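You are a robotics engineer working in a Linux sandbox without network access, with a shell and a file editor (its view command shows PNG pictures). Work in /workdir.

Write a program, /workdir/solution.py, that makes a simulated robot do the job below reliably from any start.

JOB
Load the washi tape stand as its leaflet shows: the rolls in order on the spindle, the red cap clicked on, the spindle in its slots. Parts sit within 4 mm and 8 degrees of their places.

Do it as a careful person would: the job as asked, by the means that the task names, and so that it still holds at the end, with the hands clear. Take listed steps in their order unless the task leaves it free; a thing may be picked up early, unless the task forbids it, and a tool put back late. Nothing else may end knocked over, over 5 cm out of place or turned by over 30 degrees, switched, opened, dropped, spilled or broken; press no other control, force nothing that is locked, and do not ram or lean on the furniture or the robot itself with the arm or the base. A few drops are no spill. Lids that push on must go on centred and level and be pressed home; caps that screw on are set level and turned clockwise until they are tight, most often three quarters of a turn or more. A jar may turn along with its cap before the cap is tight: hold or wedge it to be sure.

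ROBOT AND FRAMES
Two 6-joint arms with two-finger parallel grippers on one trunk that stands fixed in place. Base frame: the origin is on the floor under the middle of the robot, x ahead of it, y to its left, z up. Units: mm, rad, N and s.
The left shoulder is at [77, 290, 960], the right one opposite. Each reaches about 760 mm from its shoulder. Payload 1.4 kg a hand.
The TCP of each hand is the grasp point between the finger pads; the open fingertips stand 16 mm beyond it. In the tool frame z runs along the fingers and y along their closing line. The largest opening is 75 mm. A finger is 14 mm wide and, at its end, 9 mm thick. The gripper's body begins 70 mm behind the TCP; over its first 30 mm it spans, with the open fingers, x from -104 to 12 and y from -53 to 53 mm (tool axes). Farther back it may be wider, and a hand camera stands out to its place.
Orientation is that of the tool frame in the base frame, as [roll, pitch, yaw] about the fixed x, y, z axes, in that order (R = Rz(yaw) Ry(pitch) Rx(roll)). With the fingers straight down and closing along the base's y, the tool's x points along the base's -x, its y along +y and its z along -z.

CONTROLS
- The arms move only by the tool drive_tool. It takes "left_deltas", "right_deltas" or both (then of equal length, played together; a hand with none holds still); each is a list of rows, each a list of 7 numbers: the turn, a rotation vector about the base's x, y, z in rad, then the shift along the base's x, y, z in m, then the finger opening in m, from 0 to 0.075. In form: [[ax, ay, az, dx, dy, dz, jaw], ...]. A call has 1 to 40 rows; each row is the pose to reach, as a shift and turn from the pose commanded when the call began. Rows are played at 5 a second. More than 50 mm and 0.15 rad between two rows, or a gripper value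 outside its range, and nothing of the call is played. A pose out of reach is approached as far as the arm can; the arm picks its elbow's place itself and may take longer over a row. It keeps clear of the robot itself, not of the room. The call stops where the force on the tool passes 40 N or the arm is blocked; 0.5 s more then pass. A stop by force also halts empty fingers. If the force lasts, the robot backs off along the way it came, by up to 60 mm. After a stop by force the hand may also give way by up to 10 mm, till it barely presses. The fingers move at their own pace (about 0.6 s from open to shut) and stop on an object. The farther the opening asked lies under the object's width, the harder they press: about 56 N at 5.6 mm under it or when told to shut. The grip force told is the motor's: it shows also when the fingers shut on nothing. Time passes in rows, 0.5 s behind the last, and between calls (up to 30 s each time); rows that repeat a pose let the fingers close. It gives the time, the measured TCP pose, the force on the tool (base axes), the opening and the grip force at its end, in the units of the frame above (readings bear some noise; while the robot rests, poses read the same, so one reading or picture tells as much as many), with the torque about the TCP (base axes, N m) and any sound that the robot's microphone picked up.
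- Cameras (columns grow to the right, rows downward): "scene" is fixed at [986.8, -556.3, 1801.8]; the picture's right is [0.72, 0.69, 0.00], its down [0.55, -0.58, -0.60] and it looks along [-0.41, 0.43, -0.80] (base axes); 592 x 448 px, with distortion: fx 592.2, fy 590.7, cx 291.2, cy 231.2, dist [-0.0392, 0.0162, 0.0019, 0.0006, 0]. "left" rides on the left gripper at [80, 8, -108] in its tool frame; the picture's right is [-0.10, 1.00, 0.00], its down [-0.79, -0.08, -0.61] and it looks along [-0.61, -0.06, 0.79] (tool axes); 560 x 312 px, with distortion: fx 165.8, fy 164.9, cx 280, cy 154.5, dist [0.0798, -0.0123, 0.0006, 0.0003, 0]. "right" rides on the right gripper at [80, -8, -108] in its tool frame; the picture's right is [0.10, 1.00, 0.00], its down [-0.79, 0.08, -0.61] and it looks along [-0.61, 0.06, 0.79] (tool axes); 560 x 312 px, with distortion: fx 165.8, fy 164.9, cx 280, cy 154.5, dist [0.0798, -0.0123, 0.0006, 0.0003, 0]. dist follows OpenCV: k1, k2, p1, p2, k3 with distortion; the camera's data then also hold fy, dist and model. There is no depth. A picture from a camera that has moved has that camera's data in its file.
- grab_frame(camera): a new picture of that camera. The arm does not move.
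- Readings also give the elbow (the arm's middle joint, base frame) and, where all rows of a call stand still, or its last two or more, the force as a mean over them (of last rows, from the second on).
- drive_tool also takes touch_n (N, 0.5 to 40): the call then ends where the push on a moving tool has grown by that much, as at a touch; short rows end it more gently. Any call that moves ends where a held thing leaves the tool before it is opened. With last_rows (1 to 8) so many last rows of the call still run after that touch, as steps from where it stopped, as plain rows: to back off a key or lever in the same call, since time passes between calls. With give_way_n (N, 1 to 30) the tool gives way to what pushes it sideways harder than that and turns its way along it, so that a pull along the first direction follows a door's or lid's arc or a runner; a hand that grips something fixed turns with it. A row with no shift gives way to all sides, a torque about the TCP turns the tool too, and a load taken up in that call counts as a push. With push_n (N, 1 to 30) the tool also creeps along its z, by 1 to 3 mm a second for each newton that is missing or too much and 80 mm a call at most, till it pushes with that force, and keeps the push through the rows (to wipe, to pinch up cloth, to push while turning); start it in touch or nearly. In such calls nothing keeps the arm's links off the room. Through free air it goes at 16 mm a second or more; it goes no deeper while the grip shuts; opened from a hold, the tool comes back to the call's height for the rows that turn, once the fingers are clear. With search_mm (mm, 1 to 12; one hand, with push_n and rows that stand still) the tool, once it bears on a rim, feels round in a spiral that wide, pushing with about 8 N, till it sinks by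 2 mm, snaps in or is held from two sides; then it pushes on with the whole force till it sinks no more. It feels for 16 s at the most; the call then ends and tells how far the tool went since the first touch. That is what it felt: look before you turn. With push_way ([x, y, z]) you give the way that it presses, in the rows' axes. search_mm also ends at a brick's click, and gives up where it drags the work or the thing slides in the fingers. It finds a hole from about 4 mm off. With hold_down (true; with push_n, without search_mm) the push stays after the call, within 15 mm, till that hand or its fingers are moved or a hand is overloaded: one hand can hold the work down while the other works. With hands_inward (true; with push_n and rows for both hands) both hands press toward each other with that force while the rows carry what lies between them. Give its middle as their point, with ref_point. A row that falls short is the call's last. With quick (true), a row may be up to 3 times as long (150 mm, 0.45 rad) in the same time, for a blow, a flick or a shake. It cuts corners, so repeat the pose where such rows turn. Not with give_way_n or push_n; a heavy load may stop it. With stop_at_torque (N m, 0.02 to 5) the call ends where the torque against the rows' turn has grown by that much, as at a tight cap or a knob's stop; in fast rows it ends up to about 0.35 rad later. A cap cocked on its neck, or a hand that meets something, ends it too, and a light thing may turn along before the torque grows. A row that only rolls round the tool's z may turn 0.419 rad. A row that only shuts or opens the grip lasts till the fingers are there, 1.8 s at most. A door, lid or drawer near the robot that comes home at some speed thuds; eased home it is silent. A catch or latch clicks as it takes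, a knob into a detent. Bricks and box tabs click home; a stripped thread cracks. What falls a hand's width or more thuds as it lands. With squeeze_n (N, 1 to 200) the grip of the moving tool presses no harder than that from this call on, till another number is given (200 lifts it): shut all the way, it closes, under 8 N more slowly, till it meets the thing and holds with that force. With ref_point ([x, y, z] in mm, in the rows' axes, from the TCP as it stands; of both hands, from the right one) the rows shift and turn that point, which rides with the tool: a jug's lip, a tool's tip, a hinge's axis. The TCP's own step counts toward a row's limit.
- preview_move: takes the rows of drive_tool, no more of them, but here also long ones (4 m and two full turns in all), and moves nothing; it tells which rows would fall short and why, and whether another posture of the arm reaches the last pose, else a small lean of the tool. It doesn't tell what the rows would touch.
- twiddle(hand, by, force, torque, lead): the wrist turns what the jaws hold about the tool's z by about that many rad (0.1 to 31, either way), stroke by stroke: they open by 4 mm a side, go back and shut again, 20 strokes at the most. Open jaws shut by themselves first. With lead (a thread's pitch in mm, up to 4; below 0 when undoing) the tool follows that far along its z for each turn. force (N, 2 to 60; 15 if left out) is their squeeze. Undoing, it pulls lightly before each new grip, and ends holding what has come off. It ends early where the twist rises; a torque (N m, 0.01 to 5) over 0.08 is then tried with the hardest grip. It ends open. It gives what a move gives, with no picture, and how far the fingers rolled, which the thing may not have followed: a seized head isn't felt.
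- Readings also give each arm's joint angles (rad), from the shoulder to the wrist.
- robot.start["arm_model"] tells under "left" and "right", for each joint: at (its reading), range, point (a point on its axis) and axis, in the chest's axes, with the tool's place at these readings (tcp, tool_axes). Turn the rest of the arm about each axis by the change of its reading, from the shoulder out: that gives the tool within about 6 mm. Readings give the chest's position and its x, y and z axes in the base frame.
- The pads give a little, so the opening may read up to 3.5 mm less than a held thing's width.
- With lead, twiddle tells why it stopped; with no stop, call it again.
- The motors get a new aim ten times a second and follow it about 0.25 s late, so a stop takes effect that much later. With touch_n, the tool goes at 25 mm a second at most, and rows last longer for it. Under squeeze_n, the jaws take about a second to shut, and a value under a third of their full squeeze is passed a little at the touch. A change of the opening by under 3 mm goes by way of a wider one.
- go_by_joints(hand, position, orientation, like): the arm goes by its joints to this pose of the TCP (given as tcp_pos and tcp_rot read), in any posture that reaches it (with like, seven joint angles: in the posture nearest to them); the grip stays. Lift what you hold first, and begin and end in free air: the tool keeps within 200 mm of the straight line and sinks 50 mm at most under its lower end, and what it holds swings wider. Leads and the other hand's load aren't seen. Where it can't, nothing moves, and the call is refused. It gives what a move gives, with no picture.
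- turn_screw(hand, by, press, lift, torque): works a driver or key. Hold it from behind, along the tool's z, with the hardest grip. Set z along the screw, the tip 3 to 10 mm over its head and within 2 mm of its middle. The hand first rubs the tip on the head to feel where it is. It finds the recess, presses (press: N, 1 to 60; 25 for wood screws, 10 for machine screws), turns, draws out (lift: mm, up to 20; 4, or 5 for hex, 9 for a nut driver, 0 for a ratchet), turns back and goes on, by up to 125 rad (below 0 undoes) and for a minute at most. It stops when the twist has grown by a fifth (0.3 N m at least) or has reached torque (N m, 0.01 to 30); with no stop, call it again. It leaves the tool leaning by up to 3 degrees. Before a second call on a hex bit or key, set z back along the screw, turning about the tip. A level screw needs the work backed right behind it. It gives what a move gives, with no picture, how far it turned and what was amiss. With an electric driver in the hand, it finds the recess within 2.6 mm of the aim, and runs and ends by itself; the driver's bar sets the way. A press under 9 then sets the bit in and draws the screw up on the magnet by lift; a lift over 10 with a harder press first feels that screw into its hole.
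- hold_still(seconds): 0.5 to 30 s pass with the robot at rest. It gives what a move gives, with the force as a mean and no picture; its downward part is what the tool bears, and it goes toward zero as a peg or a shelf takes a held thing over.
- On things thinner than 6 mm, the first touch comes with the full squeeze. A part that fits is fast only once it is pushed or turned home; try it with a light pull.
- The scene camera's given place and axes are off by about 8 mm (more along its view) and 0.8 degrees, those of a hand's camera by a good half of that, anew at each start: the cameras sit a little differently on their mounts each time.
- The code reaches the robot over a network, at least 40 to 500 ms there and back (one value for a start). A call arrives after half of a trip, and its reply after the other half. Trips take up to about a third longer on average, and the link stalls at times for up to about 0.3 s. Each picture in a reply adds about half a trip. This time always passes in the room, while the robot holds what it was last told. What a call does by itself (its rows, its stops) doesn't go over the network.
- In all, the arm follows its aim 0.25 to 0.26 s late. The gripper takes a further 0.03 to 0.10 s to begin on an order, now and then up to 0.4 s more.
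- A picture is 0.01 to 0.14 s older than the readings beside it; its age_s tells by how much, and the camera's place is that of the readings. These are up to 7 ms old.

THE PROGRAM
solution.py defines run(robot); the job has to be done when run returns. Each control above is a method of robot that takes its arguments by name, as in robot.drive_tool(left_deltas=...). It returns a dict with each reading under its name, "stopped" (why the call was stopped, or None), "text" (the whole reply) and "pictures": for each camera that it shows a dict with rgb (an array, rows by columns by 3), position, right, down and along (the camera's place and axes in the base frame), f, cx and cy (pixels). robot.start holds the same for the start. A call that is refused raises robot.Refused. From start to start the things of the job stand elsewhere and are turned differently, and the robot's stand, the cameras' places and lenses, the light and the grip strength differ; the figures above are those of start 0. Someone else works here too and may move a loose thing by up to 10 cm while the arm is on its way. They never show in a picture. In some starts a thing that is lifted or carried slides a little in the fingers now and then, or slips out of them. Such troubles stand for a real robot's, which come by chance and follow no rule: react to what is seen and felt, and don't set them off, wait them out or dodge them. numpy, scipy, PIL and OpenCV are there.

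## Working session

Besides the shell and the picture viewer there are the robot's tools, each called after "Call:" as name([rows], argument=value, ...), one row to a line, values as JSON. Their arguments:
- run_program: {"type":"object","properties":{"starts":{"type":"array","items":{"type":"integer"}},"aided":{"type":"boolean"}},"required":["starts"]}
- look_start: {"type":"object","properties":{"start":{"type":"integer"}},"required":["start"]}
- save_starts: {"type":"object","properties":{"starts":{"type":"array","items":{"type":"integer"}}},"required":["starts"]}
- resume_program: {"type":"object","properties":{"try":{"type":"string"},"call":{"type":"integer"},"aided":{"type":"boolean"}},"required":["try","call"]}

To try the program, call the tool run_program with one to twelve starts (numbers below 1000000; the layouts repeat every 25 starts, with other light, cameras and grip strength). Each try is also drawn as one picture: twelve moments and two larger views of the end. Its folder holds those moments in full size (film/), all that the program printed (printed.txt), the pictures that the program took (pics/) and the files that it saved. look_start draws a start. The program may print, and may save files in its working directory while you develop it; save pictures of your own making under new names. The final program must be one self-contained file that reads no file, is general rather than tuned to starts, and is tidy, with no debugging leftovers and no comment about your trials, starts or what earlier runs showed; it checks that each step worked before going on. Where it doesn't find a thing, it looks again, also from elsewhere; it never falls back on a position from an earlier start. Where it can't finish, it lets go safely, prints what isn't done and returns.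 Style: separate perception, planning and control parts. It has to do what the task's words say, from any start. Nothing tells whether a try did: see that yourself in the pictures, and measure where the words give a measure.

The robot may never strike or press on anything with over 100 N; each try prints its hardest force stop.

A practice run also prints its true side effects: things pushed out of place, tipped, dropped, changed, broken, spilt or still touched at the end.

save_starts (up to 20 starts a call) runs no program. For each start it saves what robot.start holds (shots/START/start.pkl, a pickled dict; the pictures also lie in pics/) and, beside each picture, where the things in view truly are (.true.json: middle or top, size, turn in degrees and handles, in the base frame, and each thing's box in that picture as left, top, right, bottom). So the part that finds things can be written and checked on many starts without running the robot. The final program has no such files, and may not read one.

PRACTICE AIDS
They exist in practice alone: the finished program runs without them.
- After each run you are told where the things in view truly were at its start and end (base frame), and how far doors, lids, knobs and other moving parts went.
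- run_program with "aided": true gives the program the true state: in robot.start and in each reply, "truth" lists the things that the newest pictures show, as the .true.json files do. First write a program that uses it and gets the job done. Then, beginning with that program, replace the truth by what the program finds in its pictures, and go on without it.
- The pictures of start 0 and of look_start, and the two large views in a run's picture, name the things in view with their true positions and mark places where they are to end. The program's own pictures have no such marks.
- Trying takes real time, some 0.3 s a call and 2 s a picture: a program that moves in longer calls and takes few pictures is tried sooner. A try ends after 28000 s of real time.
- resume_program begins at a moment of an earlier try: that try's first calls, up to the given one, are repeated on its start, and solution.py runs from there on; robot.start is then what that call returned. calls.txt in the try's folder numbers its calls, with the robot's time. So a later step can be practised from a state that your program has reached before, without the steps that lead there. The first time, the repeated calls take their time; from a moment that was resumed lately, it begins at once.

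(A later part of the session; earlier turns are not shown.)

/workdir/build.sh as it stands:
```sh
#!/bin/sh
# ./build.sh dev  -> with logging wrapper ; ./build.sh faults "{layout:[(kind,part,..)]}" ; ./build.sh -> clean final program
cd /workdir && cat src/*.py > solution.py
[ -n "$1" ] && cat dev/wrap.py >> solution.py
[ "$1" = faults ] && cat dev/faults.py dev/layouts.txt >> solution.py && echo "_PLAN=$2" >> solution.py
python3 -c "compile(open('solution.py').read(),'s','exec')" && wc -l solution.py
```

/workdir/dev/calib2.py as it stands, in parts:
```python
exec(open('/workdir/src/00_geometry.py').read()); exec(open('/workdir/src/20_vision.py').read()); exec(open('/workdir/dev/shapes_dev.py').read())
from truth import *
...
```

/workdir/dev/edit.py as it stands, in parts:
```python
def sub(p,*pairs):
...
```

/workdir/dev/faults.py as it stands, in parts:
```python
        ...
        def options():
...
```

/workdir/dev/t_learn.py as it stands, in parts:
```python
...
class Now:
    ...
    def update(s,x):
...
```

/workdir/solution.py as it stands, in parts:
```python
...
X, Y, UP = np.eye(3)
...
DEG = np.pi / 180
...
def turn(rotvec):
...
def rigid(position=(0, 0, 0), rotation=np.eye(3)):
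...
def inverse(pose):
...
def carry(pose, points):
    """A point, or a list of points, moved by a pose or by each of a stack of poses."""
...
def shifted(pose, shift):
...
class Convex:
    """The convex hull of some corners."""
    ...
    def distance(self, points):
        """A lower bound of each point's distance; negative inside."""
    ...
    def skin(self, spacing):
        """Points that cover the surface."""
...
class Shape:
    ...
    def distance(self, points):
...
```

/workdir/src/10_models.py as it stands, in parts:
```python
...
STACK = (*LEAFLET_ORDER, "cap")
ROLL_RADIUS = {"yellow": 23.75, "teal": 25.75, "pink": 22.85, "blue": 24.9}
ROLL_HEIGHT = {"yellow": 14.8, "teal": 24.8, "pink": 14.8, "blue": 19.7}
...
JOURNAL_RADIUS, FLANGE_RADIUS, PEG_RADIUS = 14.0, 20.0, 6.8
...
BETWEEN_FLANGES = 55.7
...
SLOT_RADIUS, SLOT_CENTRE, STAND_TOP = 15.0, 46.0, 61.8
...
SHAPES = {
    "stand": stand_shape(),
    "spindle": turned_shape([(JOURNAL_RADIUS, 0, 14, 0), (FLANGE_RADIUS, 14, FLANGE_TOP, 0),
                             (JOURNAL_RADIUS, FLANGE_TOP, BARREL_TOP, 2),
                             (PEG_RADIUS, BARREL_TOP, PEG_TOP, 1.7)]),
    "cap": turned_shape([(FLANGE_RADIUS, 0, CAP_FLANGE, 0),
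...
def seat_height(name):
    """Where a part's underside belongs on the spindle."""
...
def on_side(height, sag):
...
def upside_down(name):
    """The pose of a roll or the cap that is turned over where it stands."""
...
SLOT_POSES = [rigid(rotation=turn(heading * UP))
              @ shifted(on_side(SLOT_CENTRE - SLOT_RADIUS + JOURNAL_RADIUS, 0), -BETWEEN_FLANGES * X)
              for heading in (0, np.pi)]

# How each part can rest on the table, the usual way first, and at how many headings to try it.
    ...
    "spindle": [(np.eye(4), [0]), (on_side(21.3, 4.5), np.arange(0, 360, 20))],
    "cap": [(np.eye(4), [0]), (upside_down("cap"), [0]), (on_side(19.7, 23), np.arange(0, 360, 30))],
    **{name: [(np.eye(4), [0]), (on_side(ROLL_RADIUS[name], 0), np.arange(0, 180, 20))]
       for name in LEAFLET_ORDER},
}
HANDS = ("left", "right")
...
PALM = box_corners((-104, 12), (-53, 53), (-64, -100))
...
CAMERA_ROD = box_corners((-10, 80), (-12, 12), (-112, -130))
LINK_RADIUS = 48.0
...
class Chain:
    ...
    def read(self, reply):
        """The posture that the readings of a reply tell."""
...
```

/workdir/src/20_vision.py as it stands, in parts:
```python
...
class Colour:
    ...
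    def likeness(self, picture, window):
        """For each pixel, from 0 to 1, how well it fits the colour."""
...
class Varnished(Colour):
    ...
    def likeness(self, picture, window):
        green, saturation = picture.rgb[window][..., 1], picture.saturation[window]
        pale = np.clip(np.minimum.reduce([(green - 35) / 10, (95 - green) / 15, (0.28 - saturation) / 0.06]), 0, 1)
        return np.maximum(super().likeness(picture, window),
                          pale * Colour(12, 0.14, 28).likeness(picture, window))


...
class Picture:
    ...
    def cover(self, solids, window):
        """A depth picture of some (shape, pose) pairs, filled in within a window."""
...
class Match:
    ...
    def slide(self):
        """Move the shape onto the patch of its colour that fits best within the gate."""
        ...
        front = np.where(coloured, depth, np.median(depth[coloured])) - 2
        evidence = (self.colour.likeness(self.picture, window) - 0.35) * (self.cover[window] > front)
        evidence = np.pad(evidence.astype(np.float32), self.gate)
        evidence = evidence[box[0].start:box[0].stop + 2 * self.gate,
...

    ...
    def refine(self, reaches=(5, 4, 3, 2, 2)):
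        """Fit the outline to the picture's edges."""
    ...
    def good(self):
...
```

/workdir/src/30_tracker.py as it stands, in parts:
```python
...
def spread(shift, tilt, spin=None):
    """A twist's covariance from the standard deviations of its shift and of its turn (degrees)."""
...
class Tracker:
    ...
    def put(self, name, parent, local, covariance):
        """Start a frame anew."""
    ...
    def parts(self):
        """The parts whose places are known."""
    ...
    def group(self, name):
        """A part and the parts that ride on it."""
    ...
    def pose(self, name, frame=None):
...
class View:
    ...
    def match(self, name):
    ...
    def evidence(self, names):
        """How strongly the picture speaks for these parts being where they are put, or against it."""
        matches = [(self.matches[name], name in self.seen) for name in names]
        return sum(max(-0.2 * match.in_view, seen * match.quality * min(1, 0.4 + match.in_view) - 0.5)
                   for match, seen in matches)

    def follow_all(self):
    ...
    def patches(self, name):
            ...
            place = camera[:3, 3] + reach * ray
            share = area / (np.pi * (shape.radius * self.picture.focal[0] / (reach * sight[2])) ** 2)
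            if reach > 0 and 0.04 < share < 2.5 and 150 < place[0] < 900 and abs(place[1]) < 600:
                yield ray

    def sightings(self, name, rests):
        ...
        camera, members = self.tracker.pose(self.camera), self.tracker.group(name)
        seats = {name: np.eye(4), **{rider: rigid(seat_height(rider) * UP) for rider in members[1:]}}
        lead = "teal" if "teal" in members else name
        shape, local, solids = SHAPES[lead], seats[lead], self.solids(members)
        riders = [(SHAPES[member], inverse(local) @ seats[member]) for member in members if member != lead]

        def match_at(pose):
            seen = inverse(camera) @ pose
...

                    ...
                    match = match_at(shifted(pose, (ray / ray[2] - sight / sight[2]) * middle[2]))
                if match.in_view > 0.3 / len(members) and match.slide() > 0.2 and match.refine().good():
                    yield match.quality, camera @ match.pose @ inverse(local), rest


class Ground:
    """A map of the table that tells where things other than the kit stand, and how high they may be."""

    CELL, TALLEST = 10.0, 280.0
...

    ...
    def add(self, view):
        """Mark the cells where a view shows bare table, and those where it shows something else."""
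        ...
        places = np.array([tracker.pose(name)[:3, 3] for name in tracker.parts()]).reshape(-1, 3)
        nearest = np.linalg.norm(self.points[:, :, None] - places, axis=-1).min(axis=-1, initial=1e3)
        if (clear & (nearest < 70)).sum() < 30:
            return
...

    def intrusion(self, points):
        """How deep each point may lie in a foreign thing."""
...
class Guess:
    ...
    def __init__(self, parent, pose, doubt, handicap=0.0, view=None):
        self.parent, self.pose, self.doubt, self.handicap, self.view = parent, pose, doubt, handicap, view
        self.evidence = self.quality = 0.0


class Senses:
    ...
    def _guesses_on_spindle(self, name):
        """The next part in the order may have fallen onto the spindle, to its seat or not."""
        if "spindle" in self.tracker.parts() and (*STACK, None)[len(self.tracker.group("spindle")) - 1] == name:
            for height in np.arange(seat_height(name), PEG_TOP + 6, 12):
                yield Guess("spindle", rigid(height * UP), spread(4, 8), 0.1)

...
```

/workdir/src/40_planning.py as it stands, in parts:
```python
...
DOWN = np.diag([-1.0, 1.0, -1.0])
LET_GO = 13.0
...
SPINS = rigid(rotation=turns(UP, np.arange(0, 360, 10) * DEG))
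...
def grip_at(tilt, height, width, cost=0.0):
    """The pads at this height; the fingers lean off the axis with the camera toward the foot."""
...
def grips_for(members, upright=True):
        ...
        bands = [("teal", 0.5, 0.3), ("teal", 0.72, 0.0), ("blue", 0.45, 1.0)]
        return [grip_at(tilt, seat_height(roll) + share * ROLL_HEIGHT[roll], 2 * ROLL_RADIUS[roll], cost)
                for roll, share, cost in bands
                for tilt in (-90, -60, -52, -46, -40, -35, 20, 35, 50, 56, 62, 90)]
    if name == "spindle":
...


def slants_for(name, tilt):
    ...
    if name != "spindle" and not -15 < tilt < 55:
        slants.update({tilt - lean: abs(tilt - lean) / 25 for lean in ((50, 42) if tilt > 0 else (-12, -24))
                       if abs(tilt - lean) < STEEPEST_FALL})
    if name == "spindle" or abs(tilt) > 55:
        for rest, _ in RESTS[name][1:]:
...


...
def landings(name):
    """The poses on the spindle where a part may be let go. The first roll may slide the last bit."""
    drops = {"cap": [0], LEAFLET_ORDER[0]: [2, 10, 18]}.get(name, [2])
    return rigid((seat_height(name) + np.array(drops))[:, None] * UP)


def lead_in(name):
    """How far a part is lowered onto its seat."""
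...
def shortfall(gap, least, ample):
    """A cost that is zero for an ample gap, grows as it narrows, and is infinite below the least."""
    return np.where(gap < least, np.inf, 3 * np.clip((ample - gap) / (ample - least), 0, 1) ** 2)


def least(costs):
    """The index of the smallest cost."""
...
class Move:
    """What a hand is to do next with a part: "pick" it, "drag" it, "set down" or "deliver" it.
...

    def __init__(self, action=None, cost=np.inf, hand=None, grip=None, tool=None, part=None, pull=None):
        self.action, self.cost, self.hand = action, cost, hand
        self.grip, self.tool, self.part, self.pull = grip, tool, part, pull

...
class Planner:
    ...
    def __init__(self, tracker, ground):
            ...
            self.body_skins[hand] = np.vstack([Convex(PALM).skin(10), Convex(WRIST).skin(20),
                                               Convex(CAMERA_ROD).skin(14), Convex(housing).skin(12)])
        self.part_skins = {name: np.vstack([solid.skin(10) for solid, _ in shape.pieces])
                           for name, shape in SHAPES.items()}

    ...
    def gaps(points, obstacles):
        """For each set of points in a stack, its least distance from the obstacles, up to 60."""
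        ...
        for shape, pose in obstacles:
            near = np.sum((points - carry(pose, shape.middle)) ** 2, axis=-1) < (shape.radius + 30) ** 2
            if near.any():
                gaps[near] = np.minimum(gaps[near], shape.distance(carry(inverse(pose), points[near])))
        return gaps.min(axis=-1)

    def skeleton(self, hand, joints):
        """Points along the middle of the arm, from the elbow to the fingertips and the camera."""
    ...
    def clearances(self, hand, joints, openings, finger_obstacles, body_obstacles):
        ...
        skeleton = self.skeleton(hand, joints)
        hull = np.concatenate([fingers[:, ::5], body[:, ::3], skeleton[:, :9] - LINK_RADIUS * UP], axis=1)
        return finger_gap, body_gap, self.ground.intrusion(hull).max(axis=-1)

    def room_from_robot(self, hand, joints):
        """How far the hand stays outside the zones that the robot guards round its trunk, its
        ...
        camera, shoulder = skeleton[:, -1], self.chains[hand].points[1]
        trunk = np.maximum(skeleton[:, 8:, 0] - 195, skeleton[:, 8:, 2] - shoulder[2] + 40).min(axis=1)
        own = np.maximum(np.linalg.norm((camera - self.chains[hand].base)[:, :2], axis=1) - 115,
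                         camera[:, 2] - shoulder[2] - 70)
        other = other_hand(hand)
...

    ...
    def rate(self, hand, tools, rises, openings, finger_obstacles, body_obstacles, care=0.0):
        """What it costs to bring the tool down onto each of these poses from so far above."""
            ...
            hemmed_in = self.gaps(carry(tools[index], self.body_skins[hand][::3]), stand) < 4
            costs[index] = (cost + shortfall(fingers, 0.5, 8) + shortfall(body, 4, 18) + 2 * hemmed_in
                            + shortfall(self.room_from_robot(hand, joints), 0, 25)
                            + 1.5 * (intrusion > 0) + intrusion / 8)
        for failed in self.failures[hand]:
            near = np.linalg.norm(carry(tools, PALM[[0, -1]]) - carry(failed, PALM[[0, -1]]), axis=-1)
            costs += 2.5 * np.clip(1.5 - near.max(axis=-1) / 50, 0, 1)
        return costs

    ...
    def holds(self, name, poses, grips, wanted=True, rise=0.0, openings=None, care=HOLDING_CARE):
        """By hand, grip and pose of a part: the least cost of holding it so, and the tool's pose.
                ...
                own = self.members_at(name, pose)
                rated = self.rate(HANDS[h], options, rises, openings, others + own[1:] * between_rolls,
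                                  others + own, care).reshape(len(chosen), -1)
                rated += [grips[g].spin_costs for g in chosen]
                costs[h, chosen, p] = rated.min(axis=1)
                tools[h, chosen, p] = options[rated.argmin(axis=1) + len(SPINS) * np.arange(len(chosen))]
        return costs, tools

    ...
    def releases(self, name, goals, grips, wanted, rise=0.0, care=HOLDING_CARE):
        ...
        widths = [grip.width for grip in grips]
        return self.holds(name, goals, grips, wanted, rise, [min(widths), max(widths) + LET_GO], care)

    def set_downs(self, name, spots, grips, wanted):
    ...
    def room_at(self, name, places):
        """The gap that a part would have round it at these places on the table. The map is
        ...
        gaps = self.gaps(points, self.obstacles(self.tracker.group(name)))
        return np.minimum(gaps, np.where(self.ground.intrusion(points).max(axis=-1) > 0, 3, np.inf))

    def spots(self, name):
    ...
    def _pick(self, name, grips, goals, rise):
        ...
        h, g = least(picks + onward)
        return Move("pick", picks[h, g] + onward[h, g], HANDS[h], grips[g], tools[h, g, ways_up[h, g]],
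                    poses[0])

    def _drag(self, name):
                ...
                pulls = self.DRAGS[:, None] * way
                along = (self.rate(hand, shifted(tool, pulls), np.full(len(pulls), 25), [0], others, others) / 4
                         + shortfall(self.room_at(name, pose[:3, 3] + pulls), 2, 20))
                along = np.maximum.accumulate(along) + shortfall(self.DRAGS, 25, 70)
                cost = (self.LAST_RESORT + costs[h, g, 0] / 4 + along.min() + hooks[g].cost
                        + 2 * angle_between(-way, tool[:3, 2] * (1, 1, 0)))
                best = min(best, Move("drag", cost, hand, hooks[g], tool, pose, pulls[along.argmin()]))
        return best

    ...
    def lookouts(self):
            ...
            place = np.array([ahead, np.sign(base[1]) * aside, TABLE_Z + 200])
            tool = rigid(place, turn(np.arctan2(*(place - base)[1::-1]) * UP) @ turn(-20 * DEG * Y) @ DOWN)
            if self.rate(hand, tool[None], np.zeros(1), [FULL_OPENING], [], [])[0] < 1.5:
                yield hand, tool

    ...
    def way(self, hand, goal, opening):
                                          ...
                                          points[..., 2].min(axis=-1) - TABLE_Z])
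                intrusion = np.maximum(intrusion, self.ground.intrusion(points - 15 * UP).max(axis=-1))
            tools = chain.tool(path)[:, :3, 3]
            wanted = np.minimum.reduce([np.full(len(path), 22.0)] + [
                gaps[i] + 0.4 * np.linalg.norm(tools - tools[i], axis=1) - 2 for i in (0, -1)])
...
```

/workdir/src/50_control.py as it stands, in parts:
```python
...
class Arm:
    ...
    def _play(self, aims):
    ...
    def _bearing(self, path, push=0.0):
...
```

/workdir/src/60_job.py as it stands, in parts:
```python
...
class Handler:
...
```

```bash
cd /workdir; cat src/50_control.py
```

```text
# ======================================================================================
# Control
# ======================================================================================

class Setback(Exception):
    """A step did not go as planned."""

    gravity = 1


class Impasse(Setback):
    """No way was found to go on."""

    gravity = 8


class Stuck(Setback):
    """An arm did not get to a tool pose."""

    def __init__(self, hand, why):
        super().__init__(f"the {hand} arm did not get there: {why}")


class Arm:
    """Moves one arm. Its joints are soft and stick, so each aim leads its goal by the lag
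    that friction and load cause, and that lag is learnt as the arm moves."""

    STIFFNESS = np.array([80, 80, 80, 10, 10, 10]) * 1000.0
    FRICTION = np.array([0.008, 0.025, 0.016, 0.021, 0.015, 0.014])
    SAG = np.array([0.0, -0.003, -0.004, 0.0, 0.0, 0.0])
    RUN_UP = np.array([0.016, 0.025, 0.025, 0.025, 0.025, 0.025])

    def __init__(self, robot, hand, tracker):
        self.robot, self.hand, self.tracker, self.chain = robot, hand, tracker, tracker.chains[hand]
        self.command, self.command_known = pose_from_reading(robot.start, hand), True
        self.jaw = FULL_OPENING
        self.friction, self.sag = self.FRICTION, self.SAG
        self.weight = 0.0
        self.sounds = ""

    @property
    def joints(self):
        return self.tracker.joints[self.hand]

    @property
    def opening(self):
        return self.tracker.openings[self.hand]

    def tool(self):
        return self.tracker.pose(self.hand)

    def _note(self, reply):
        self.sounds += str(reply.get("heard", ""))
        self.tracker.take_readings(reply)

    def _send(self, poses):
        """Play tool poses as rows."""
        for first in range(0, len(poses), 40):
            part = poses[first:first + 40]
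            rows = np.column_stack([rotvec_of(part[:, :3, :3] @ self.command[:3, :3].T),
                                    (part[:, :3, 3] - self.command[:3, 3]) / 1000,
                                    np.full(len(part), self.jaw / 1000)])
            try:
                reply = self.robot.drive_tool(**{self.hand + "_deltas": rows.tolist()})
            except self.robot.Refused as refusal:
                raise Stuck(self.hand, refusal) from refusal
            self._note(reply)
            self.command = part[-1]
            trouble = reply["stopped"] or next((key for key in reply if "out of reach" in key), None)
            if trouble:
                self.command, self.command_known = pose_from_reading(reply, self.hand), False
                raise Stuck(self.hand, trouble)

    def _play(self, aims):
        """Play joint aims, split where they lie too far apart for one row."""
        aims = np.clip(aims, self.chain.low + 0.005, self.chain.high - 0.005)
        poses, last = [], self.command
        for pose in self.chain.tool(aims):
            twist = twist_between(last, pose)
            count = int(max(np.linalg.norm(twist[:3]) / 48, np.linalg.norm(twist[3:]) / 0.145)) + 1
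            poses += [nudge(last, twist * (i + 1) / count) for i in range(count)]
            last = pose
        self._send(np.array(poses))

    def _bearing(self, path, push=0.0):
        """The aims that hold these postures against the load's weight and push down so hard."""
        lever = self.chain.tool_and_jacobian(path)[1][..., 2, :]
        return path + self.sag + lever * (self.weight - push) / self.STIFFNESS

    def _friction_at(self, joints):
        """The lag that friction causes. The shoulder's grows as the arm reaches out."""
        return self.friction * (1 + 0.27 * (1.6 - joints[..., 2:3]) * (0, 1, 0, 0, 0, 0))

    def _follow(self, path, push=0.0):
        """Run through postures (as read) and come to rest on the last."""
        steps = np.diff(np.vstack([self.joints, path]), axis=0)
        moving = np.abs(steps).sum(axis=0) > 0.003
        aims = self._bearing(path, push)
        led = aims + np.sign(steps) * moving * self._friction_at(path)
        self._play(np.vstack([led, led[-1], aims[-1]]))

    def _learn(self, goal, directions):
        miss = np.clip(goal - self.joints, -0.02, 0.02)
        self.sag = np.clip(self.sag + 0.2 * miss * np.abs(directions), -0.04, 0.04)
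        self.friction = np.clip(self.friction + 0.15 * miss * directions,
                                0.3 * self.FRICTION, 2.5 * self.FRICTION)

    def _posture_for(self, tool, exact=True):
        joints, reached = self.chain.solve(tool, self.tracker.true_joints(self.hand))
        if exact and not np.all(reached):
            raise Stuck(self.hand, "it is out of reach")
        return joints - self.tracker.errors[self.hand]

    def travel(self, corners):
        """Go through free air by way of these true postures, easing in and out of each leg.
        The heavier the load, the slower."""
        path = []
        corners = corners - self.tracker.errors[self.hand]
        for a, b in zip(corners, corners[1:]):
            twist = twist_between(*self.chain.tool(np.array([a, b])))
            rows = max(np.linalg.norm(twist[:3]) / 26, np.abs(b - a).max() / 0.09)
            count = 2 + int(rows * (1 + self.weight))
            shares = np.arange(1, count + 1) / count
            path.append(a + np.outer((shares + (1 - np.cos(np.pi * shares)) / 2) / 2, b - a))
        self._follow(np.vstack(path))

    def glide(self, tool, step=6.0, exact=True, push=0.0):
        """Take the tool straight to a pose, so many mm a row, bearing down with this force."""
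        start = self.tool()
        twist = twist_between(start, tool)
        count = 1 + int(max(np.linalg.norm(twist[:3]), 150 * np.linalg.norm(twist[3:])) / step)
        poses = np.array([nudge(start, twist * (i + 1) / count) for i in range(count)])
        self._follow(self._posture_for(poses, exact), push)

    def descend(self, tool):
        """Glide down through free air, and learn from how that ends."""
        goal = self._posture_for(tool)
        way = goal - self.joints
        self.glide(tool)
        self._learn(goal, np.sign(way) * (np.abs(way) > 0.01))

    def rise(self, height, step=12.0):
        """Go straight up, or as nearly so as the arm can."""
        aim = shifted(self.tool(), height * UP)
        level = aim[2, 3]
        for _ in range(3):
            self.glide(aim, step, exact=False)
            missing = level - self.tool()[2, 3]
            if missing < 4:
                break
            aim = shifted(aim, missing * UP)

    def settle(self, tool, tolerance=0.8):
        """Come to rest on a pose exactly, with a run-up in the way that the joints will go on down."""
        goal = self._posture_for(tool)
        onward = np.linalg.solve(self.chain.tool_and_jacobian(goal)[1], np.r_[-UP, 0, 0, 0])
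        directions = np.where(onward < -1e-4, -1, 1)
        for _ in range(3):
            friction = self._friction_at(goal)
            leads = [-friction - self.RUN_UP] * 2 + [
                friction - share * self.RUN_UP for share in (1, 0.5, 0, 0)] + [0]
            self._play(np.array([self._bearing(goal) + directions * lead for lead in leads]))
            self._learn(goal, directions)
            if np.linalg.norm(self.tool()[:3, 3] - tool[:3, 3]) < tolerance:
                break

    def press(self, tool, force):
        """Push straight down with this force where the tool is to be at this pose."""
        goal = self._posture_for(tool)
        self._play(np.array([self._bearing(goal, share * force) for share in (0.7, 0.8, 0.9, 1, 1)]))

    def set_jaw(self, opening):
        self.jaw = float(np.clip(opening, 0, FULL_OPENING))
        self._send(np.array([self.command] * 2))

    def pause(self, seconds):
        self._note(self.robot.hold_still(seconds=seconds))

    def anchor(self):
        """After a stop the commanded pose is uncertain: give it anew, in free air."""
        if not self.command_known:
            pose = self.chain.tool(self.joints)
            try:
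                self._note(self.robot.go_by_joints(
                    hand=self.hand, position=pose[:3, 3].tolist(),
                    orientation=Rotation.from_matrix(pose[:3, :3]).as_euler("xyz").tolist()))
            except self.robot.Refused:
                return
            self.command, self.command_known = pose, True
```

```bash
cd /workdir; cat src/60_job.py
```

```text
# ======================================================================================
# The job
# ======================================================================================

class Handler:
    """The basic acts: looking, going, picking up and letting go, each one checked."""

    def __init__(self, robot):
        chains = {hand: Chain(robot.start, hand) for hand in HANDS}
        self.senses = Senses(robot, chains)
        self.tracker = self.senses.tracker
        self.planner = Planner(self.tracker, self.senses.ground)
        self.arms = {hand: Arm(robot, hand, self.tracker) for hand in HANDS}
        self.lookouts = itertools.cycle(self.planner.lookouts())
        self.last_move = None

    # ---- looking

    def look(self, *sources):
        """The parts that new pictures show where they should be."""
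        seen = self.senses.look(*sources)
        if self.senses.displaced:
            raise Setback("the " + " and the ".join(sorted(self.senses.displaced)) + " moved")
        return seen

    def unseen(self, names, *sources):
        """Those of these parts that neither these cameras nor the scene camera show in place."""
        for cameras in (sources, ("scene",)):
            seen = self.look(*cameras)
            names = [name for name in names if seen.isdisjoint(self.tracker.group(name))]
            if not names or "scene" in cameras:
                return names

    def expect(self, names, *sources):
        for name in self.unseen(names, *sources):
            raise Setback(f"the {name} is not where it should be")

    def look_from_elsewhere(self):
        hand, tool = next(self.lookouts)
        self.park(other_hand(hand))
        self.go(hand, tool)
        self.senses.survey()

    def locate_parts(self):
        """See that all parts' places are known, looking from more and more sides."""
        for _ in range(4):
            if self.tracker.lost:
                self.look_from_elsewhere()
        if self.tracker.lost:
            raise Impasse("can't find the " + " and the ".join(sorted(self.tracker.lost)))

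    # ---- going

    def go(self, hand, tool):
        arm = self.arms[hand]
        arm.anchor()
        way = self.planner.way(hand, tool, max(arm.opening, arm.jaw))
        if way is None:
            raise Stuck(hand, "it is out of reach")
        arm.travel(way)

    def park(self, hand):
        tool = self.planner.parking(hand)
        if np.linalg.norm(self.arms[hand].tool()[:3, 3] - tool[:3, 3]) > 40:
            self.go(hand, tool)

    def aim(self, name, move):
        """A move's tool pose, corrected by where the hand's camera now shows the part."""
        self.expect([name], move.hand)
        return aligned(move.tool, move.part, self.tracker.pose(name))

    def hover(self, name, move):
        """Bring the hand to rest right above the pose that it is to take on a part."""
        arm, rise = self.arms[move.hand], self.planner.headroom(name, move.part, move.tool)
        self.park(other_hand(move.hand))
        arm.jaw = move.grip.opening
        tool = aligned(move.tool, move.part, self.tracker.pose(name))
        self.go(move.hand, shifted(tool, (rise + 15) * UP))
        arm.settle(shifted(self.aim(name, move), rise * UP), 1.5)

    def straddle(self, name, move):
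        """Bring the open fingers down round a part."""
        arm = self.arms[move.hand]
        for tolerance in (3.0, 3.8, 4.6):
            self.hover(name, move)
            arm.descend(self.aim(name, move))
            self.tracker.loosen(name, spread_on_table(move.part, 1, 0))
            self.look(move.hand)
            tool = aligned(move.tool, move.part, self.tracker.pose(name))
            if np.linalg.norm((tool - arm.tool())[:3, 3]) < tolerance:
                return
            arm.rise(self.planner.headroom(name, move.part, move.tool))
        raise Stuck(move.hand, f"the fingers won't come down round the {name}")

    def line_up(self, name, base, goal, height, tolerance):
        """Hold a part so high over its goal, a pose on another part, to within a tolerance
        along that part's x and y."""
        tracker, arm = self.tracker, self.arms[self.tracker.holder(name)]
        tracker.loosen(name, spread(2, 2))
        self.expect([name, base], arm.hand, "scene")
        tool = self.tool_for(name, base, goal, height)
        for attempt in range(5):
            arm.settle(tool, min(*tolerance, 0.8))
            self.expect([name, base], arm.hand)
            tool = self.tool_for(name, base, goal, height)
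            miss = (tool - arm.tool())[:3, 3] @ tracker.pose(base)[:3, :2]
            if np.linalg.norm(miss / (np.array(tolerance) + 0.25 * attempt)) < 1:
                return
        raise Stuck(arm.hand, f"the {name} won't line up with the {base}")

    def feed(self, name, goal, mouth, play):
        """Lower a lined-up part past the height where it goes over the spindle, in steps so
        short that it can't tip the spindle over by landing on it."""
        arm = self.arms[self.tracker.holder(name)]
        for depth in (5, 9, 13, 17):
            arm.glide(self.tool_for(name, "spindle", goal, mouth - depth), 4)
            *aside, above = self.offset(name, "spindle", goal)
            if np.hypot(*aside) > play or above < mouth - 4.5:
                break
        self.expect([name, "spindle"], arm.hand)
        *aside, above = self.offset(name, "spindle", goal)
        if np.hypot(*aside) > play or above > mouth - 2.5:
            raise Setback(f"the {name} did not go over the spindle")

    def tool_for(self, name, base, goal, height=0.0):
        """The tool's pose that puts a held part so high over a pose on another part."""
        tracker = self.tracker
        return aligned(tracker.pose(tracker.holder(name)), tracker.pose(name),
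                       shifted(tracker.pose(base) @ goal, height * UP))

    def offset(self, name, base, goal):
        """How far a part's middle is from where it would be at its goal, in the base's axes."""
        middle = (BETWEEN_FLANGES if name == "spindle" else SHAPES[name].middle[2]) * UP
        return carry(self.tracker.pose(name, base), middle) - carry(goal, middle)

    # ---- taking and leaving

    def pick(self, name, move):
        tracker, arm = self.tracker, self.arms[move.hand]
        self.straddle(name, move)
        arm.set_jaw(0)
        if not -4.5 < arm.opening - move.grip.width < 2.5:
            raise Setback(f"the fingers did not close on the {name}")
        held = tracker.pose(name, arm.hand)
        if name in LEAFLET_ORDER and not -65 < Grip(inverse(held), 0).tilt < 115:
            held = held @ upside_down(name)
        pinch = carry(inverse(held), PAD)[2] * UP
        rotation = swing(held[:3, 2], unit(held[:3, 2] * (1, 0, 1))) @ held[:3, :3]
        centred = rigid(carry(held, pinch) * (1, 0, 1) - rotation @ pinch, rotation)
        tracker.put(name, arm.hand, centred, spread(2, 2))
        arm.weight = 0.2 * len(tracker.group(name))
        arm.rise(25, 8)
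        tracker.unsettle_rolls(name)
        self.expect([name], arm.hand)

    def drag(self, name, move):
        """Bear lightly on a roll's rim and pull it nearer."""
        tracker, arm = self.tracker, self.arms[move.hand]
        self.hover(name, move)
        tool = self.aim(name, move)
        goal = shifted(tracker.pose(name), move.pull)
        tracker.put(name, None, goal, spread_on_table(goal, 20, 0))
        arm.glide(tool, 4, push=1.0)
        arm.glide(shifted(tool, move.pull), 4, push=1.5)
        arm.rise(40, 8)
        self.expect([name], arm.hand)

    def release(self, name, parent, local, doubt, rise):
        """Let a part go, draw the hand up, and see that the part stayed."""
        arm = self.arms[self.tracker.holder(name)]
        self.tracker.put(name, parent, local, doubt)
        arm.weight = 0.0
        arm.set_jaw(arm.opening + LET_GO)
        arm.rise(rise)
        if self.unseen([name], arm.hand):
            self.tracker.lose(name)
            raise Setback(f"the {name} did not stay where it was put")

    def set_down(self, name, move):
        arm = self.arms[move.hand]
        self.go(move.hand, shifted(move.tool, 35 * UP))
        self.look(move.hand)
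        arm.glide(self.tool_for(name, None, move.part, -0.5), 4)
        rest, slant = settled(name, move.part, np.eye(4)), angle_between(move.part[:3, 2], UP)
        self.release(name, None, rest, spread_on_table(rest, 4 + 10 * slant, 0),
                     self.planner.headroom(name, move.part, move.tool))
        if slant > STEEPEST_FALL * DEG:
            self.tracker.lose(name)
            raise Setback(f"the {name} is turned only halfway up")

    def put_away(self, hand):
        """Set down whatever a hand holds."""
        load = self.tracker.load(hand)
        if load:
            move = self.planner.set_down(load, self.planner.spots(load))
            if not np.isfinite(move.cost):
                raise Impasse(f"no place found to set the {load} down")
            self.set_down(load, move)

    def fetch(self, name, base, goals, rise):
        """Get a part into a hand that can take it to one of these poses on another part or on
        the table. Returns the move that does that."""
        for hand in HANDS:
            if self.tracker.load(hand) != name:
                self.put_away(hand)
        acts = {"pick": self.pick, "drag": self.drag, "set down": self.set_down}
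        for _ in range(10):
            move = self.planner.next_move(name, self.tracker.pose(base) @ np.array(goals), rise)
            if not np.isfinite(move.cost):
                break
            self.last_move = move
            if move.action == "deliver":
                self.park(other_hand(move.hand))
                return move
            acts[move.action](name, move)
        raise Impasse(f"no way found to take the {name} to its place")

    def bring(self, name, base, goals, rise):
        """Carry a part to so high over one of these poses on another part. Returns that pose."""
        move = self.fetch(name, base, goals, rise)
        self.go(move.hand, shifted(move.tool, (rise + 7) * UP))
        return inverse(self.tracker.pose(base)) @ move.part

    def withdraw(self):
        """After a setback: find out what the hands hold, and lift them clear."""
        self.arms["left"].pause(1.5)
        for hand, arm in self.arms.items():
            load = self.tracker.load(hand)
            if load and arm.opening < 8:
                self.tracker.lose(load)
                arm.weight = 0.0
            if not self.tracker.load(hand) and arm.jaw == 0 and arm.opening > 3:
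                arm.set_jaw(arm.opening + LET_GO)
            height = self.planner.clear_height(hand) - arm.tool()[2, 3]
            if height > 3:
                arm.rise(height)


class Job(Handler):
    """The leaflet's steps. After a setback the work goes on from whatever the cameras then show."""

    PATIENCE = 24

    def __init__(self, robot):
        super().__init__(robot)
        self.spindle_touched = False

    def run(self):
        patience, trouble = self.PATIENCE, None
        while patience > 0:
            try:
                if trouble:
                    self.recover(trouble)
                self.work()
                print("Done: the rolls and the cap are on the spindle, and it lies in the stand.")
                return
            except Setback as setback:
                print("Setback:", setback)
                patience, trouble = patience - setback.gravity, setback
        self.give_up()

    def recover(self, trouble):
        self.withdraw()
        if self.last_move and not (self.tracker.lost or self.senses.displaced):
            self.planner.failures[self.last_move.hand].append(self.last_move.tool)
        self.last_move = None
        for name in self.tracker.parts():
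            if self.tracker.parent[name] is None:
                self.tracker.loosen(name, spread_on_table(self.tracker.pose(name), 2, 1))
        self.senses.survey()
        if isinstance(trouble, Impasse):
            self.look_from_elsewhere()

    def steps_left(self):
        """The parts that aren't in their places yet, in the leaflet's order."""
        places = {**dict.fromkeys(STACK, "spindle"), "spindle": "stand"}
        return [name for name, place in places.items() if self.tracker.parent[name] != place]

    def work(self):
        self.locate_parts()
        while self.steps_left():
            name = self.steps_left()[0]
            if name == "spindle":
                self.lay_in()
            elif not self.spindle_is_ready(name):
                self.set_up_spindle(name)
            elif name == "cap":
                self.fit_cap()
            else:
                self.thread(name)
        for hand in HANDS:
            self.park(hand)
        self.check_in_slots("scene")

    def spindle_is_ready(self, name):
        """Whether the spindle stands on the table where the arms can put this part on it.
        Before the loading begins, an awkward place doesn't count."""
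        limit = np.inf if self.spindle_touched else Planner.GOOD_ENOUGH
        return (self.tracker.is_upright("spindle") and not self.tracker.holder("spindle")
                and self.planner.loading_cost(name, self.tracker.pose("spindle")) < limit)

    def set_up_spindle(self, name):
        """Stand the spindle on a free place that the arms reach well."""
        self.spindle_touched = True
        spots = [spot for spot in self.planner.spots("spindle")
                 if self.planner.loading_cost(name, spot) < Planner.GOOD_ENOUGH / 2]
        if not spots:
            raise Impasse("no place found to stand the spindle on")
        self.set_down("spindle", self.fetch("spindle", None, spots, 30))

    def thread(self, roll):
        """Lower a roll over the standing spindle."""
        tracker, seat = self.tracker, seat_height(roll)
        goal = self.bring(roll, "spindle", landings(roll), lead_in(roll))
        arm, level = self.arms[tracker.holder(roll)], goal[2, 3]
        self.spindle_touched = True
        self.line_up(roll, "spindle", goal, PEG_TOP + 4 - level, (1.3, 1.3))
        self.feed(roll, goal, BARREL_TOP - level, 4.5)
        arm.glide(self.tool_for(roll, "spindle", goal))
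        tracker.loosen("spindle", spread_on_table(tracker.pose("spindle"), 2, 0))
        self.release(roll, "spindle", rigid(seat * UP), spread((1.5, 1.5, 0.5), 0.7), lead_in(roll) + 10)

    def fit_cap(self):
        """Set the cap over the peg and press it till it snaps on."""
        goal = self.bring("cap", "spindle", landings("cap"), lead_in("cap"))
        arm = self.arms[self.tracker.holder("cap")]
        self.line_up("cap", "spindle", goal, PEG_TOP + 4 - BARREL_TOP, (0.7, 0.7))
        self.feed("cap", goal, PEG_TOP - BARREL_TOP - 1, 3)
        seated = shifted(arm.tool(), -self.offset("cap", "spindle", goal)[2] * UP)
        if not (self.press_home(arm, seated) or self.cap_holds(arm, seated)):
            raise Setback("the cap did not click on")
        self.tracker.loosen("spindle", spread_on_table(self.tracker.pose("spindle"), 2, 0))
        self.release("cap", "spindle", goal, spread(0.5, 1), 35)

    @staticmethod
    def press_home(arm, seated):
        """Press harder and harder. Tells whether the cap was heard to snap on."""
        arm.sounds = ""
        with contextlib.suppress(Stuck):
            for force in (8, 12, 16, 20, 23):
                arm.press(seated, force)
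                if "snap" in arm.sounds:
                    break
        arm.press(seated, 0)
        return "snap" in arm.sounds

    def cap_holds(self, arm, seated):
        """Lift the cap a little and see whether the spindle comes along."""
        tracker, standing = self.tracker, self.tracker.pose("spindle")
        arm.rise(11, 4)
        tracker.loosen("spindle", spread((2, 2, 10), 2))
        self.senses.look(arm.hand, "scene")
        holds = tracker.pose("cap", "spindle")[2, 3] < BARREL_TOP + 4
        tracker.put("spindle", None, standing, spread_on_table(standing, 3, 0))
        if holds:
            arm.glide(seated, 4)
        return holds

    def lay_in(self):
        """Lower the loaded spindle into the stand's slots, its flanges between the uprights."""
        goal = self.bring("spindle", "stand", SLOT_POSES, 53)
        arm = self.arms[self.tracker.holder("spindle")]
        self.tracker.unsettle_rolls("spindle")
        self.line_up("spindle", "stand", goal, 38, (0.7, 2.0))
        for height, highest in ((14, 21), (-1, 10)):
            arm.glide(self.tool_for("spindle", "stand", goal, height), 4)
            self.tracker.loosen("spindle", spread(2, 2))
            self.expect(["spindle", "stand"], arm.hand)
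            along, across, above = self.offset("spindle", "stand", goal)
            if abs(along) > 5 or abs(across) > 5 or above > highest:
                raise Setback("the spindle did not go into the slots")
        self.tracker.unsettle_rolls("spindle")
        self.release("spindle", "stand", goal, spread(3, 3), 60)
        self.check_in_slots(arm.hand, "scene")

    def check_in_slots(self, *sources):
        if self.unseen(["spindle"], *sources):
            self.tracker.lose("spindle")
            raise Setback("the spindle is gone from the stand")
        along, across, above = self.offset("spindle", "stand", SLOT_POSES[0])
        slant = np.arccos(abs(self.tracker.pose("spindle", "stand")[0, 2]))
        if np.hypot(across, above) > 4 or slant > 5 * DEG:
            self.tracker.detach("spindle", spread(3, 3))
            raise Setback("the spindle does not lie in both slots")

    def give_up(self):
        """Put down whatever is held, clear the hands, and say what is left to do."""
        for act, hand in itertools.product((self.put_away, self.put_away, self.park), HANDS):
            with contextlib.suppress(Setback):
                self.withdraw()
                act(hand)
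        print("Not done:", ", ".join("the spindle into the stand" if name == "spindle" else
                                     f"the {name} onto the spindle" for name in self.steps_left()))


def run(robot):
    Job(robot).run()
```

```bash
cd /workdir; cat dev/edit.py; cat > /tmp/tidy.py <<'EOF'
import sys; sys.path.insert(0,'dev')
from edit import sub
sub('src/10_models.py',
 ('''              @ shifted(on_side(SLOT_CENTRE - SLOT_RADIUS + JOURNAL_RADIUS, 0), -BETWEEN_FLANGES * X)
''','''              @ shifted(on_side(SLOT_CENTRE - SLOT_RADIUS + JOURNAL_RADIUS, 0),
                        -BETWEEN_FLANGES * X)
'''),
 ('''    "cap": [(np.eye(4), [0]), (upside_down("cap"), [0]), (on_side(19.7, 23), np.arange(0, 360, 30))],
''','''    "cap": [(np.eye(4), [0]), (upside_down("cap"), [0]),
            (on_side(19.7, 23), np.arange(0, 360, 30))],
'''))
sub('src/20_vision.py',
 ('''        pale = np.clip(np.minimum.reduce([(green - 35) / 10, (95 - green) / 15, (0.28 - saturation) / 0.06]), 0, 1)
''','''        pale = np.clip(np.minimum.reduce([(green - 35) / 10, (95 - green) / 15,
                                          (0.28 - saturation) / 0.06]), 0, 1)
'''),
 ('''        evidence = (self.colour.likeness(self.picture, window) - 0.35) * (self.cover[window] > front)
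''','''        evidence = ((self.colour.likeness(self.picture, window) - 0.35)
                    * (self.cover[window] > front))
'''))
sub('src/30_tracker.py',
 ('''        """How strongly the picture speaks for these parts being where they are put, or against it."""
''','''        """How strongly the picture speaks for or against these parts being where they are put."""
'''),
 ('''        return sum(max(-0.2 * match.in_view, seen * match.quality * min(1, 0.4 + match.in_view) - 0.5)
''','''        return sum(max(-0.2 * match.in_view,
                       seen * match.quality * min(1, 0.4 + match.in_view) - 0.5)
'''),
 ('''            share = area / (np.pi * (shape.radius * self.picture.focal[0] / (reach * sight[2])) ** 2)
''','''            radius = shape.radius * self.picture.focal[0] / (reach * sight[2])
            share = area / (np.pi * radius ** 2)
'''),
 ('''        seats = {name: np.eye(4), **{rider: rigid(seat_height(rider) * UP) for rider in members[1:]}}
''','''        seats = {name: np.eye(4),
                 **{rider: rigid(seat_height(rider) * UP) for rider in members[1:]}}
'''),
 ('''        riders = [(SHAPES[member], inverse(local) @ seats[member]) for member in members if member != lead]
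''','''        riders = [(SHAPES[member], inverse(local) @ seats[member])
                  for member in members if member != lead]
'''),
 ('''                if match.in_view > 0.3 / len(members) and match.slide() > 0.2 and match.refine().good():
''','''                if (match.in_view > 0.3 / len(members) and match.slide() > 0.2
                        and match.refine().good()):
'''),
 ('''    """A map of the table that tells where things other than the kit stand, and how high they may be."""
''','''    """A map of the table: where things other than the kit stand, and how high they may be."""
'''),
 ('''        nearest = np.linalg.norm(self.points[:, :, None] - places, axis=-1).min(axis=-1, initial=1e3)
''','''        distances = np.linalg.norm(self.points[:, :, None] - places, axis=-1)
        nearest = distances.min(axis=-1, initial=1e3)
'''),
 ('''        self.parent, self.pose, self.doubt, self.handicap, self.view = parent, pose, doubt, handicap, view
''','''        self.parent, self.pose, self.doubt = parent, pose, doubt
        self.handicap, self.view = handicap, view
'''),
 ('''        if "spindle" in self.tracker.parts() and (*STACK, None)[len(self.tracker.group("spindle")) - 1] == name:
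''','''        next_part = (*STACK, None)[len(self.tracker.group("spindle")) - 1]
        if "spindle" in self.tracker.parts() and next_part == name:
'''))
sub('src/40_planning.py',
 ('''        return [grip_at(tilt, seat_height(roll) + share * ROLL_HEIGHT[roll], 2 * ROLL_RADIUS[roll], cost)
''','''        return [grip_at(tilt, seat_height(roll) + share * ROLL_HEIGHT[roll],
                        2 * ROLL_RADIUS[roll], cost)
'''),
 ('''        slants.update({tilt - lean: abs(tilt - lean) / 25 for lean in ((50, 42) if tilt > 0 else (-12, -24))
''','''        slants.update({tilt - lean: abs(tilt - lean) / 25
                       for lean in ((50, 42) if tilt > 0 else (-12, -24))
'''),
 ('''    """The poses on the spindle where a part may be let go. The first roll may slide the last bit."""
''','''    """The poses on the spindle where a part may be let go. The first roll may slide a little."""
'''),
 ('''    """A cost that is zero for an ample gap, grows as it narrows, and is infinite below the least."""
''','''    """A cost: zero for an ample gap, growing as it narrows, and infinite below the least."""
'''),
 ('''    def __init__(self, action=None, cost=np.inf, hand=None, grip=None, tool=None, part=None, pull=None):
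''','''    def __init__(self, action=None, cost=np.inf, hand=None, grip=None, tool=None, part=None,
                 pull=None):
'''),
 ('''                                               Convex(CAMERA_ROD).skin(14), Convex(housing).skin(12)])
''','''                                               Convex(CAMERA_ROD).skin(14),
                                               Convex(housing).skin(12)])
'''),
 ('''            near = np.sum((points - carry(pose, shape.middle)) ** 2, axis=-1) < (shape.radius + 30) ** 2
            if near.any():
                gaps[near] = np.minimum(gaps[near], shape.distance(carry(inverse(pose), points[near])))
''','''            squares = np.sum((points - carry(pose, shape.middle)) ** 2, axis=-1)
            near = squares < (shape.radius + 30) ** 2
            if near.any():
                distances = shape.distance(carry(inverse(pose), points[near]))
                gaps[near] = np.minimum(gaps[near], distances)
'''),
 ('''        hull = np.concatenate([fingers[:, ::5], body[:, ::3], skeleton[:, :9] - LINK_RADIUS * UP], axis=1)
''','''        hull = np.concatenate([fingers[:, ::5], body[:, ::3], skeleton[:, :9] - LINK_RADIUS * UP],
                              axis=1)
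'''),
 ('''        trunk = np.maximum(skeleton[:, 8:, 0] - 195, skeleton[:, 8:, 2] - shoulder[2] + 40).min(axis=1)
''','''        trunk = np.maximum(skeleton[:, 8:, 0] - 195,
                           skeleton[:, 8:, 2] - shoulder[2] + 40).min(axis=1)
'''),
 ('''            costs[index] = (cost + shortfall(fingers, 0.5, 8) + shortfall(body, 4, 18) + 2 * hemmed_in
                            + shortfall(self.room_from_robot(hand, joints), 0, 25)
''','''            costs[index] = (cost + shortfall(fingers, 0.5, 8) + shortfall(body, 4, 18)
                            + 2 * hemmed_in + shortfall(self.room_from_robot(hand, joints), 0, 25)
'''),
 ('''            near = np.linalg.norm(carry(tools, PALM[[0, -1]]) - carry(failed, PALM[[0, -1]]), axis=-1)
''','''            near = np.linalg.norm(carry(tools, PALM[[0, -1]]) - carry(failed, PALM[[0, -1]]),
                                  axis=-1)
'''),
 ('''                rated = self.rate(HANDS[h], options, rises, openings, others + own[1:] * between_rolls,
                                  others + own, care).reshape(len(chosen), -1)
''','''                round_fingers = others + own[1:] * between_rolls
                rated = self.rate(HANDS[h], options, rises, openings, round_fingers, others + own,
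                                  care).reshape(len(chosen), -1)
'''),
 ('''                tools[h, chosen, p] = options[rated.argmin(axis=1) + len(SPINS) * np.arange(len(chosen))]
''','''                best = rated.argmin(axis=1) + len(SPINS) * np.arange(len(chosen))
                tools[h, chosen, p] = options[best]
'''),
 ('''        return self.holds(name, goals, grips, wanted, rise, [min(widths), max(widths) + LET_GO], care)
''','''        openings = [min(widths), max(widths) + LET_GO]
        return self.holds(name, goals, grips, wanted, rise, openings, care)
'''),
 ('''        return np.minimum(gaps, np.where(self.ground.intrusion(points).max(axis=-1) > 0, 3, np.inf))
''','''        return np.minimum(gaps, np.where(self.ground.intrusion(points).max(axis=-1) > 0, 3, np.inf))
'''),
 ('''        return Move("pick", picks[h, g] + onward[h, g], HANDS[h], grips[g], tools[h, g, ways_up[h, g]],
                    poses[0])
''','''        return Move("pick", picks[h, g] + onward[h, g], HANDS[h], grips[g],
                    tools[h, g, ways_up[h, g]], poses[0])
'''),
 ('''                along = (self.rate(hand, shifted(tool, pulls), np.full(len(pulls), 25), [0], others, others) / 4
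                         + shortfall(self.room_at(name, pose[:3, 3] + pulls), 2, 20))
''','''                rises = np.full(len(pulls), 25)
                along = (self.rate(hand, shifted(tool, pulls), rises, [0], others, others) / 4
                         + shortfall(self.room_at(name, pose[:3, 3] + pulls), 2, 20))
'''),
 ('''                best = min(best, Move("drag", cost, hand, hooks[g], tool, pose, pulls[along.argmin()]))
''','''                pull = pulls[along.argmin()]
                best = min(best, Move("drag", cost, hand, hooks[g], tool, pose, pull))
'''),
 ('''            tool = rigid(place, turn(np.arctan2(*(place - base)[1::-1]) * UP) @ turn(-20 * DEG * Y) @ DOWN)
''','''            heading = np.arctan2(*(place - base)[1::-1])
            tool = rigid(place, turn(heading * UP) @ turn(-20 * DEG * Y) @ DOWN)
'''),
 ('''                intrusion = np.maximum(intrusion, self.ground.intrusion(points - 15 * UP).max(axis=-1))
''','''                intrusion = np.maximum(intrusion,
                                       self.ground.intrusion(points - 15 * UP).max(axis=-1))
'''))
sub('src/50_control.py',
 ('''            trouble = reply["stopped"] or next((key for key in reply if "out of reach" in key), None)
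''','''            short = next((key for key in reply if "out of reach" in key), None)
            trouble = reply["stopped"] or short
'''),
 ('''        """Come to rest on a pose exactly, with a run-up in the way that the joints will go on down."""
''','''        """Come to rest on a pose exactly, with a run-up in the way the joints will go on down."""
'''),
 ('''        self._play(np.array([self._bearing(goal, share * force) for share in (0.7, 0.8, 0.9, 1, 1)]))
''','''        self._play(np.array([self._bearing(goal, share * force)
                             for share in (0.7, 0.8, 0.9, 1, 1)]))
'''))
sub('src/60_job.py',
 ('''        self.release(roll, "spindle", rigid(seat * UP), spread((1.5, 1.5, 0.5), 0.7), lead_in(roll) + 10)
''','''        self.release(roll, "spindle", rigid(seat * UP), spread((1.5, 1.5, 0.5), 0.7),
                     lead_in(roll) + 10)
'''))
EOF
python3 /tmp/tidy.py; awk 'length>100 {print FILENAME": "FNR": "length": "$0}' src/*.py; ./build.sh
python3 - <<'EOF'
import ast,re,collections
s=open('/workdir/solution.py').read()
t=ast.parse(s)
defs=set()
for n in ast.walk(t):
    if isinstance(n,(ast.FunctionDef,ast.ClassDef)): defs.add(n.name)
    if isinstance(n,ast.Assign):
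        for x in ast.walk(n):
            if isinstance(x,ast.Name) and isinstance(x.ctx,ast.Store): defs.add(x.id)
            if isinstance(x,ast.Attribute) and isinstance(x.ctx,ast.Store): defs.add(x.attr)
loads=collections.Counter()
for n in ast.walk(t):
    if isinstance(n,ast.Name) and isinstance(n.ctx,ast.Load): loads[n.id]+=1
    if isinstance(n,ast.Attribute) and isinstance(n.ctx,ast.Load): loads[n.attr]+=1
print([d for d in defs if not loads[d]])
EOF
python3 -m pyflakes solution.py 2>&1 | head; grep -n "open(\|truth\|pickle\|save" solution.py
```

```text
def sub(p,*pairs):
    p='/workdir/'+p; s=open(p).read()
    for a,b in pairs:
        assert s.count(a)==1,(p,a,s.count(a)); s=s.replace(a,b)
    open(p,'w').write(s)
src/40_planning.py: 340: 101:             if self.room_at(name, place) > 15 and all(np.linalg.norm(place - s) > 50 for s in spots):
2400 solution.py
['__lt__', '_']
python3.13: No module named pyflakes
```

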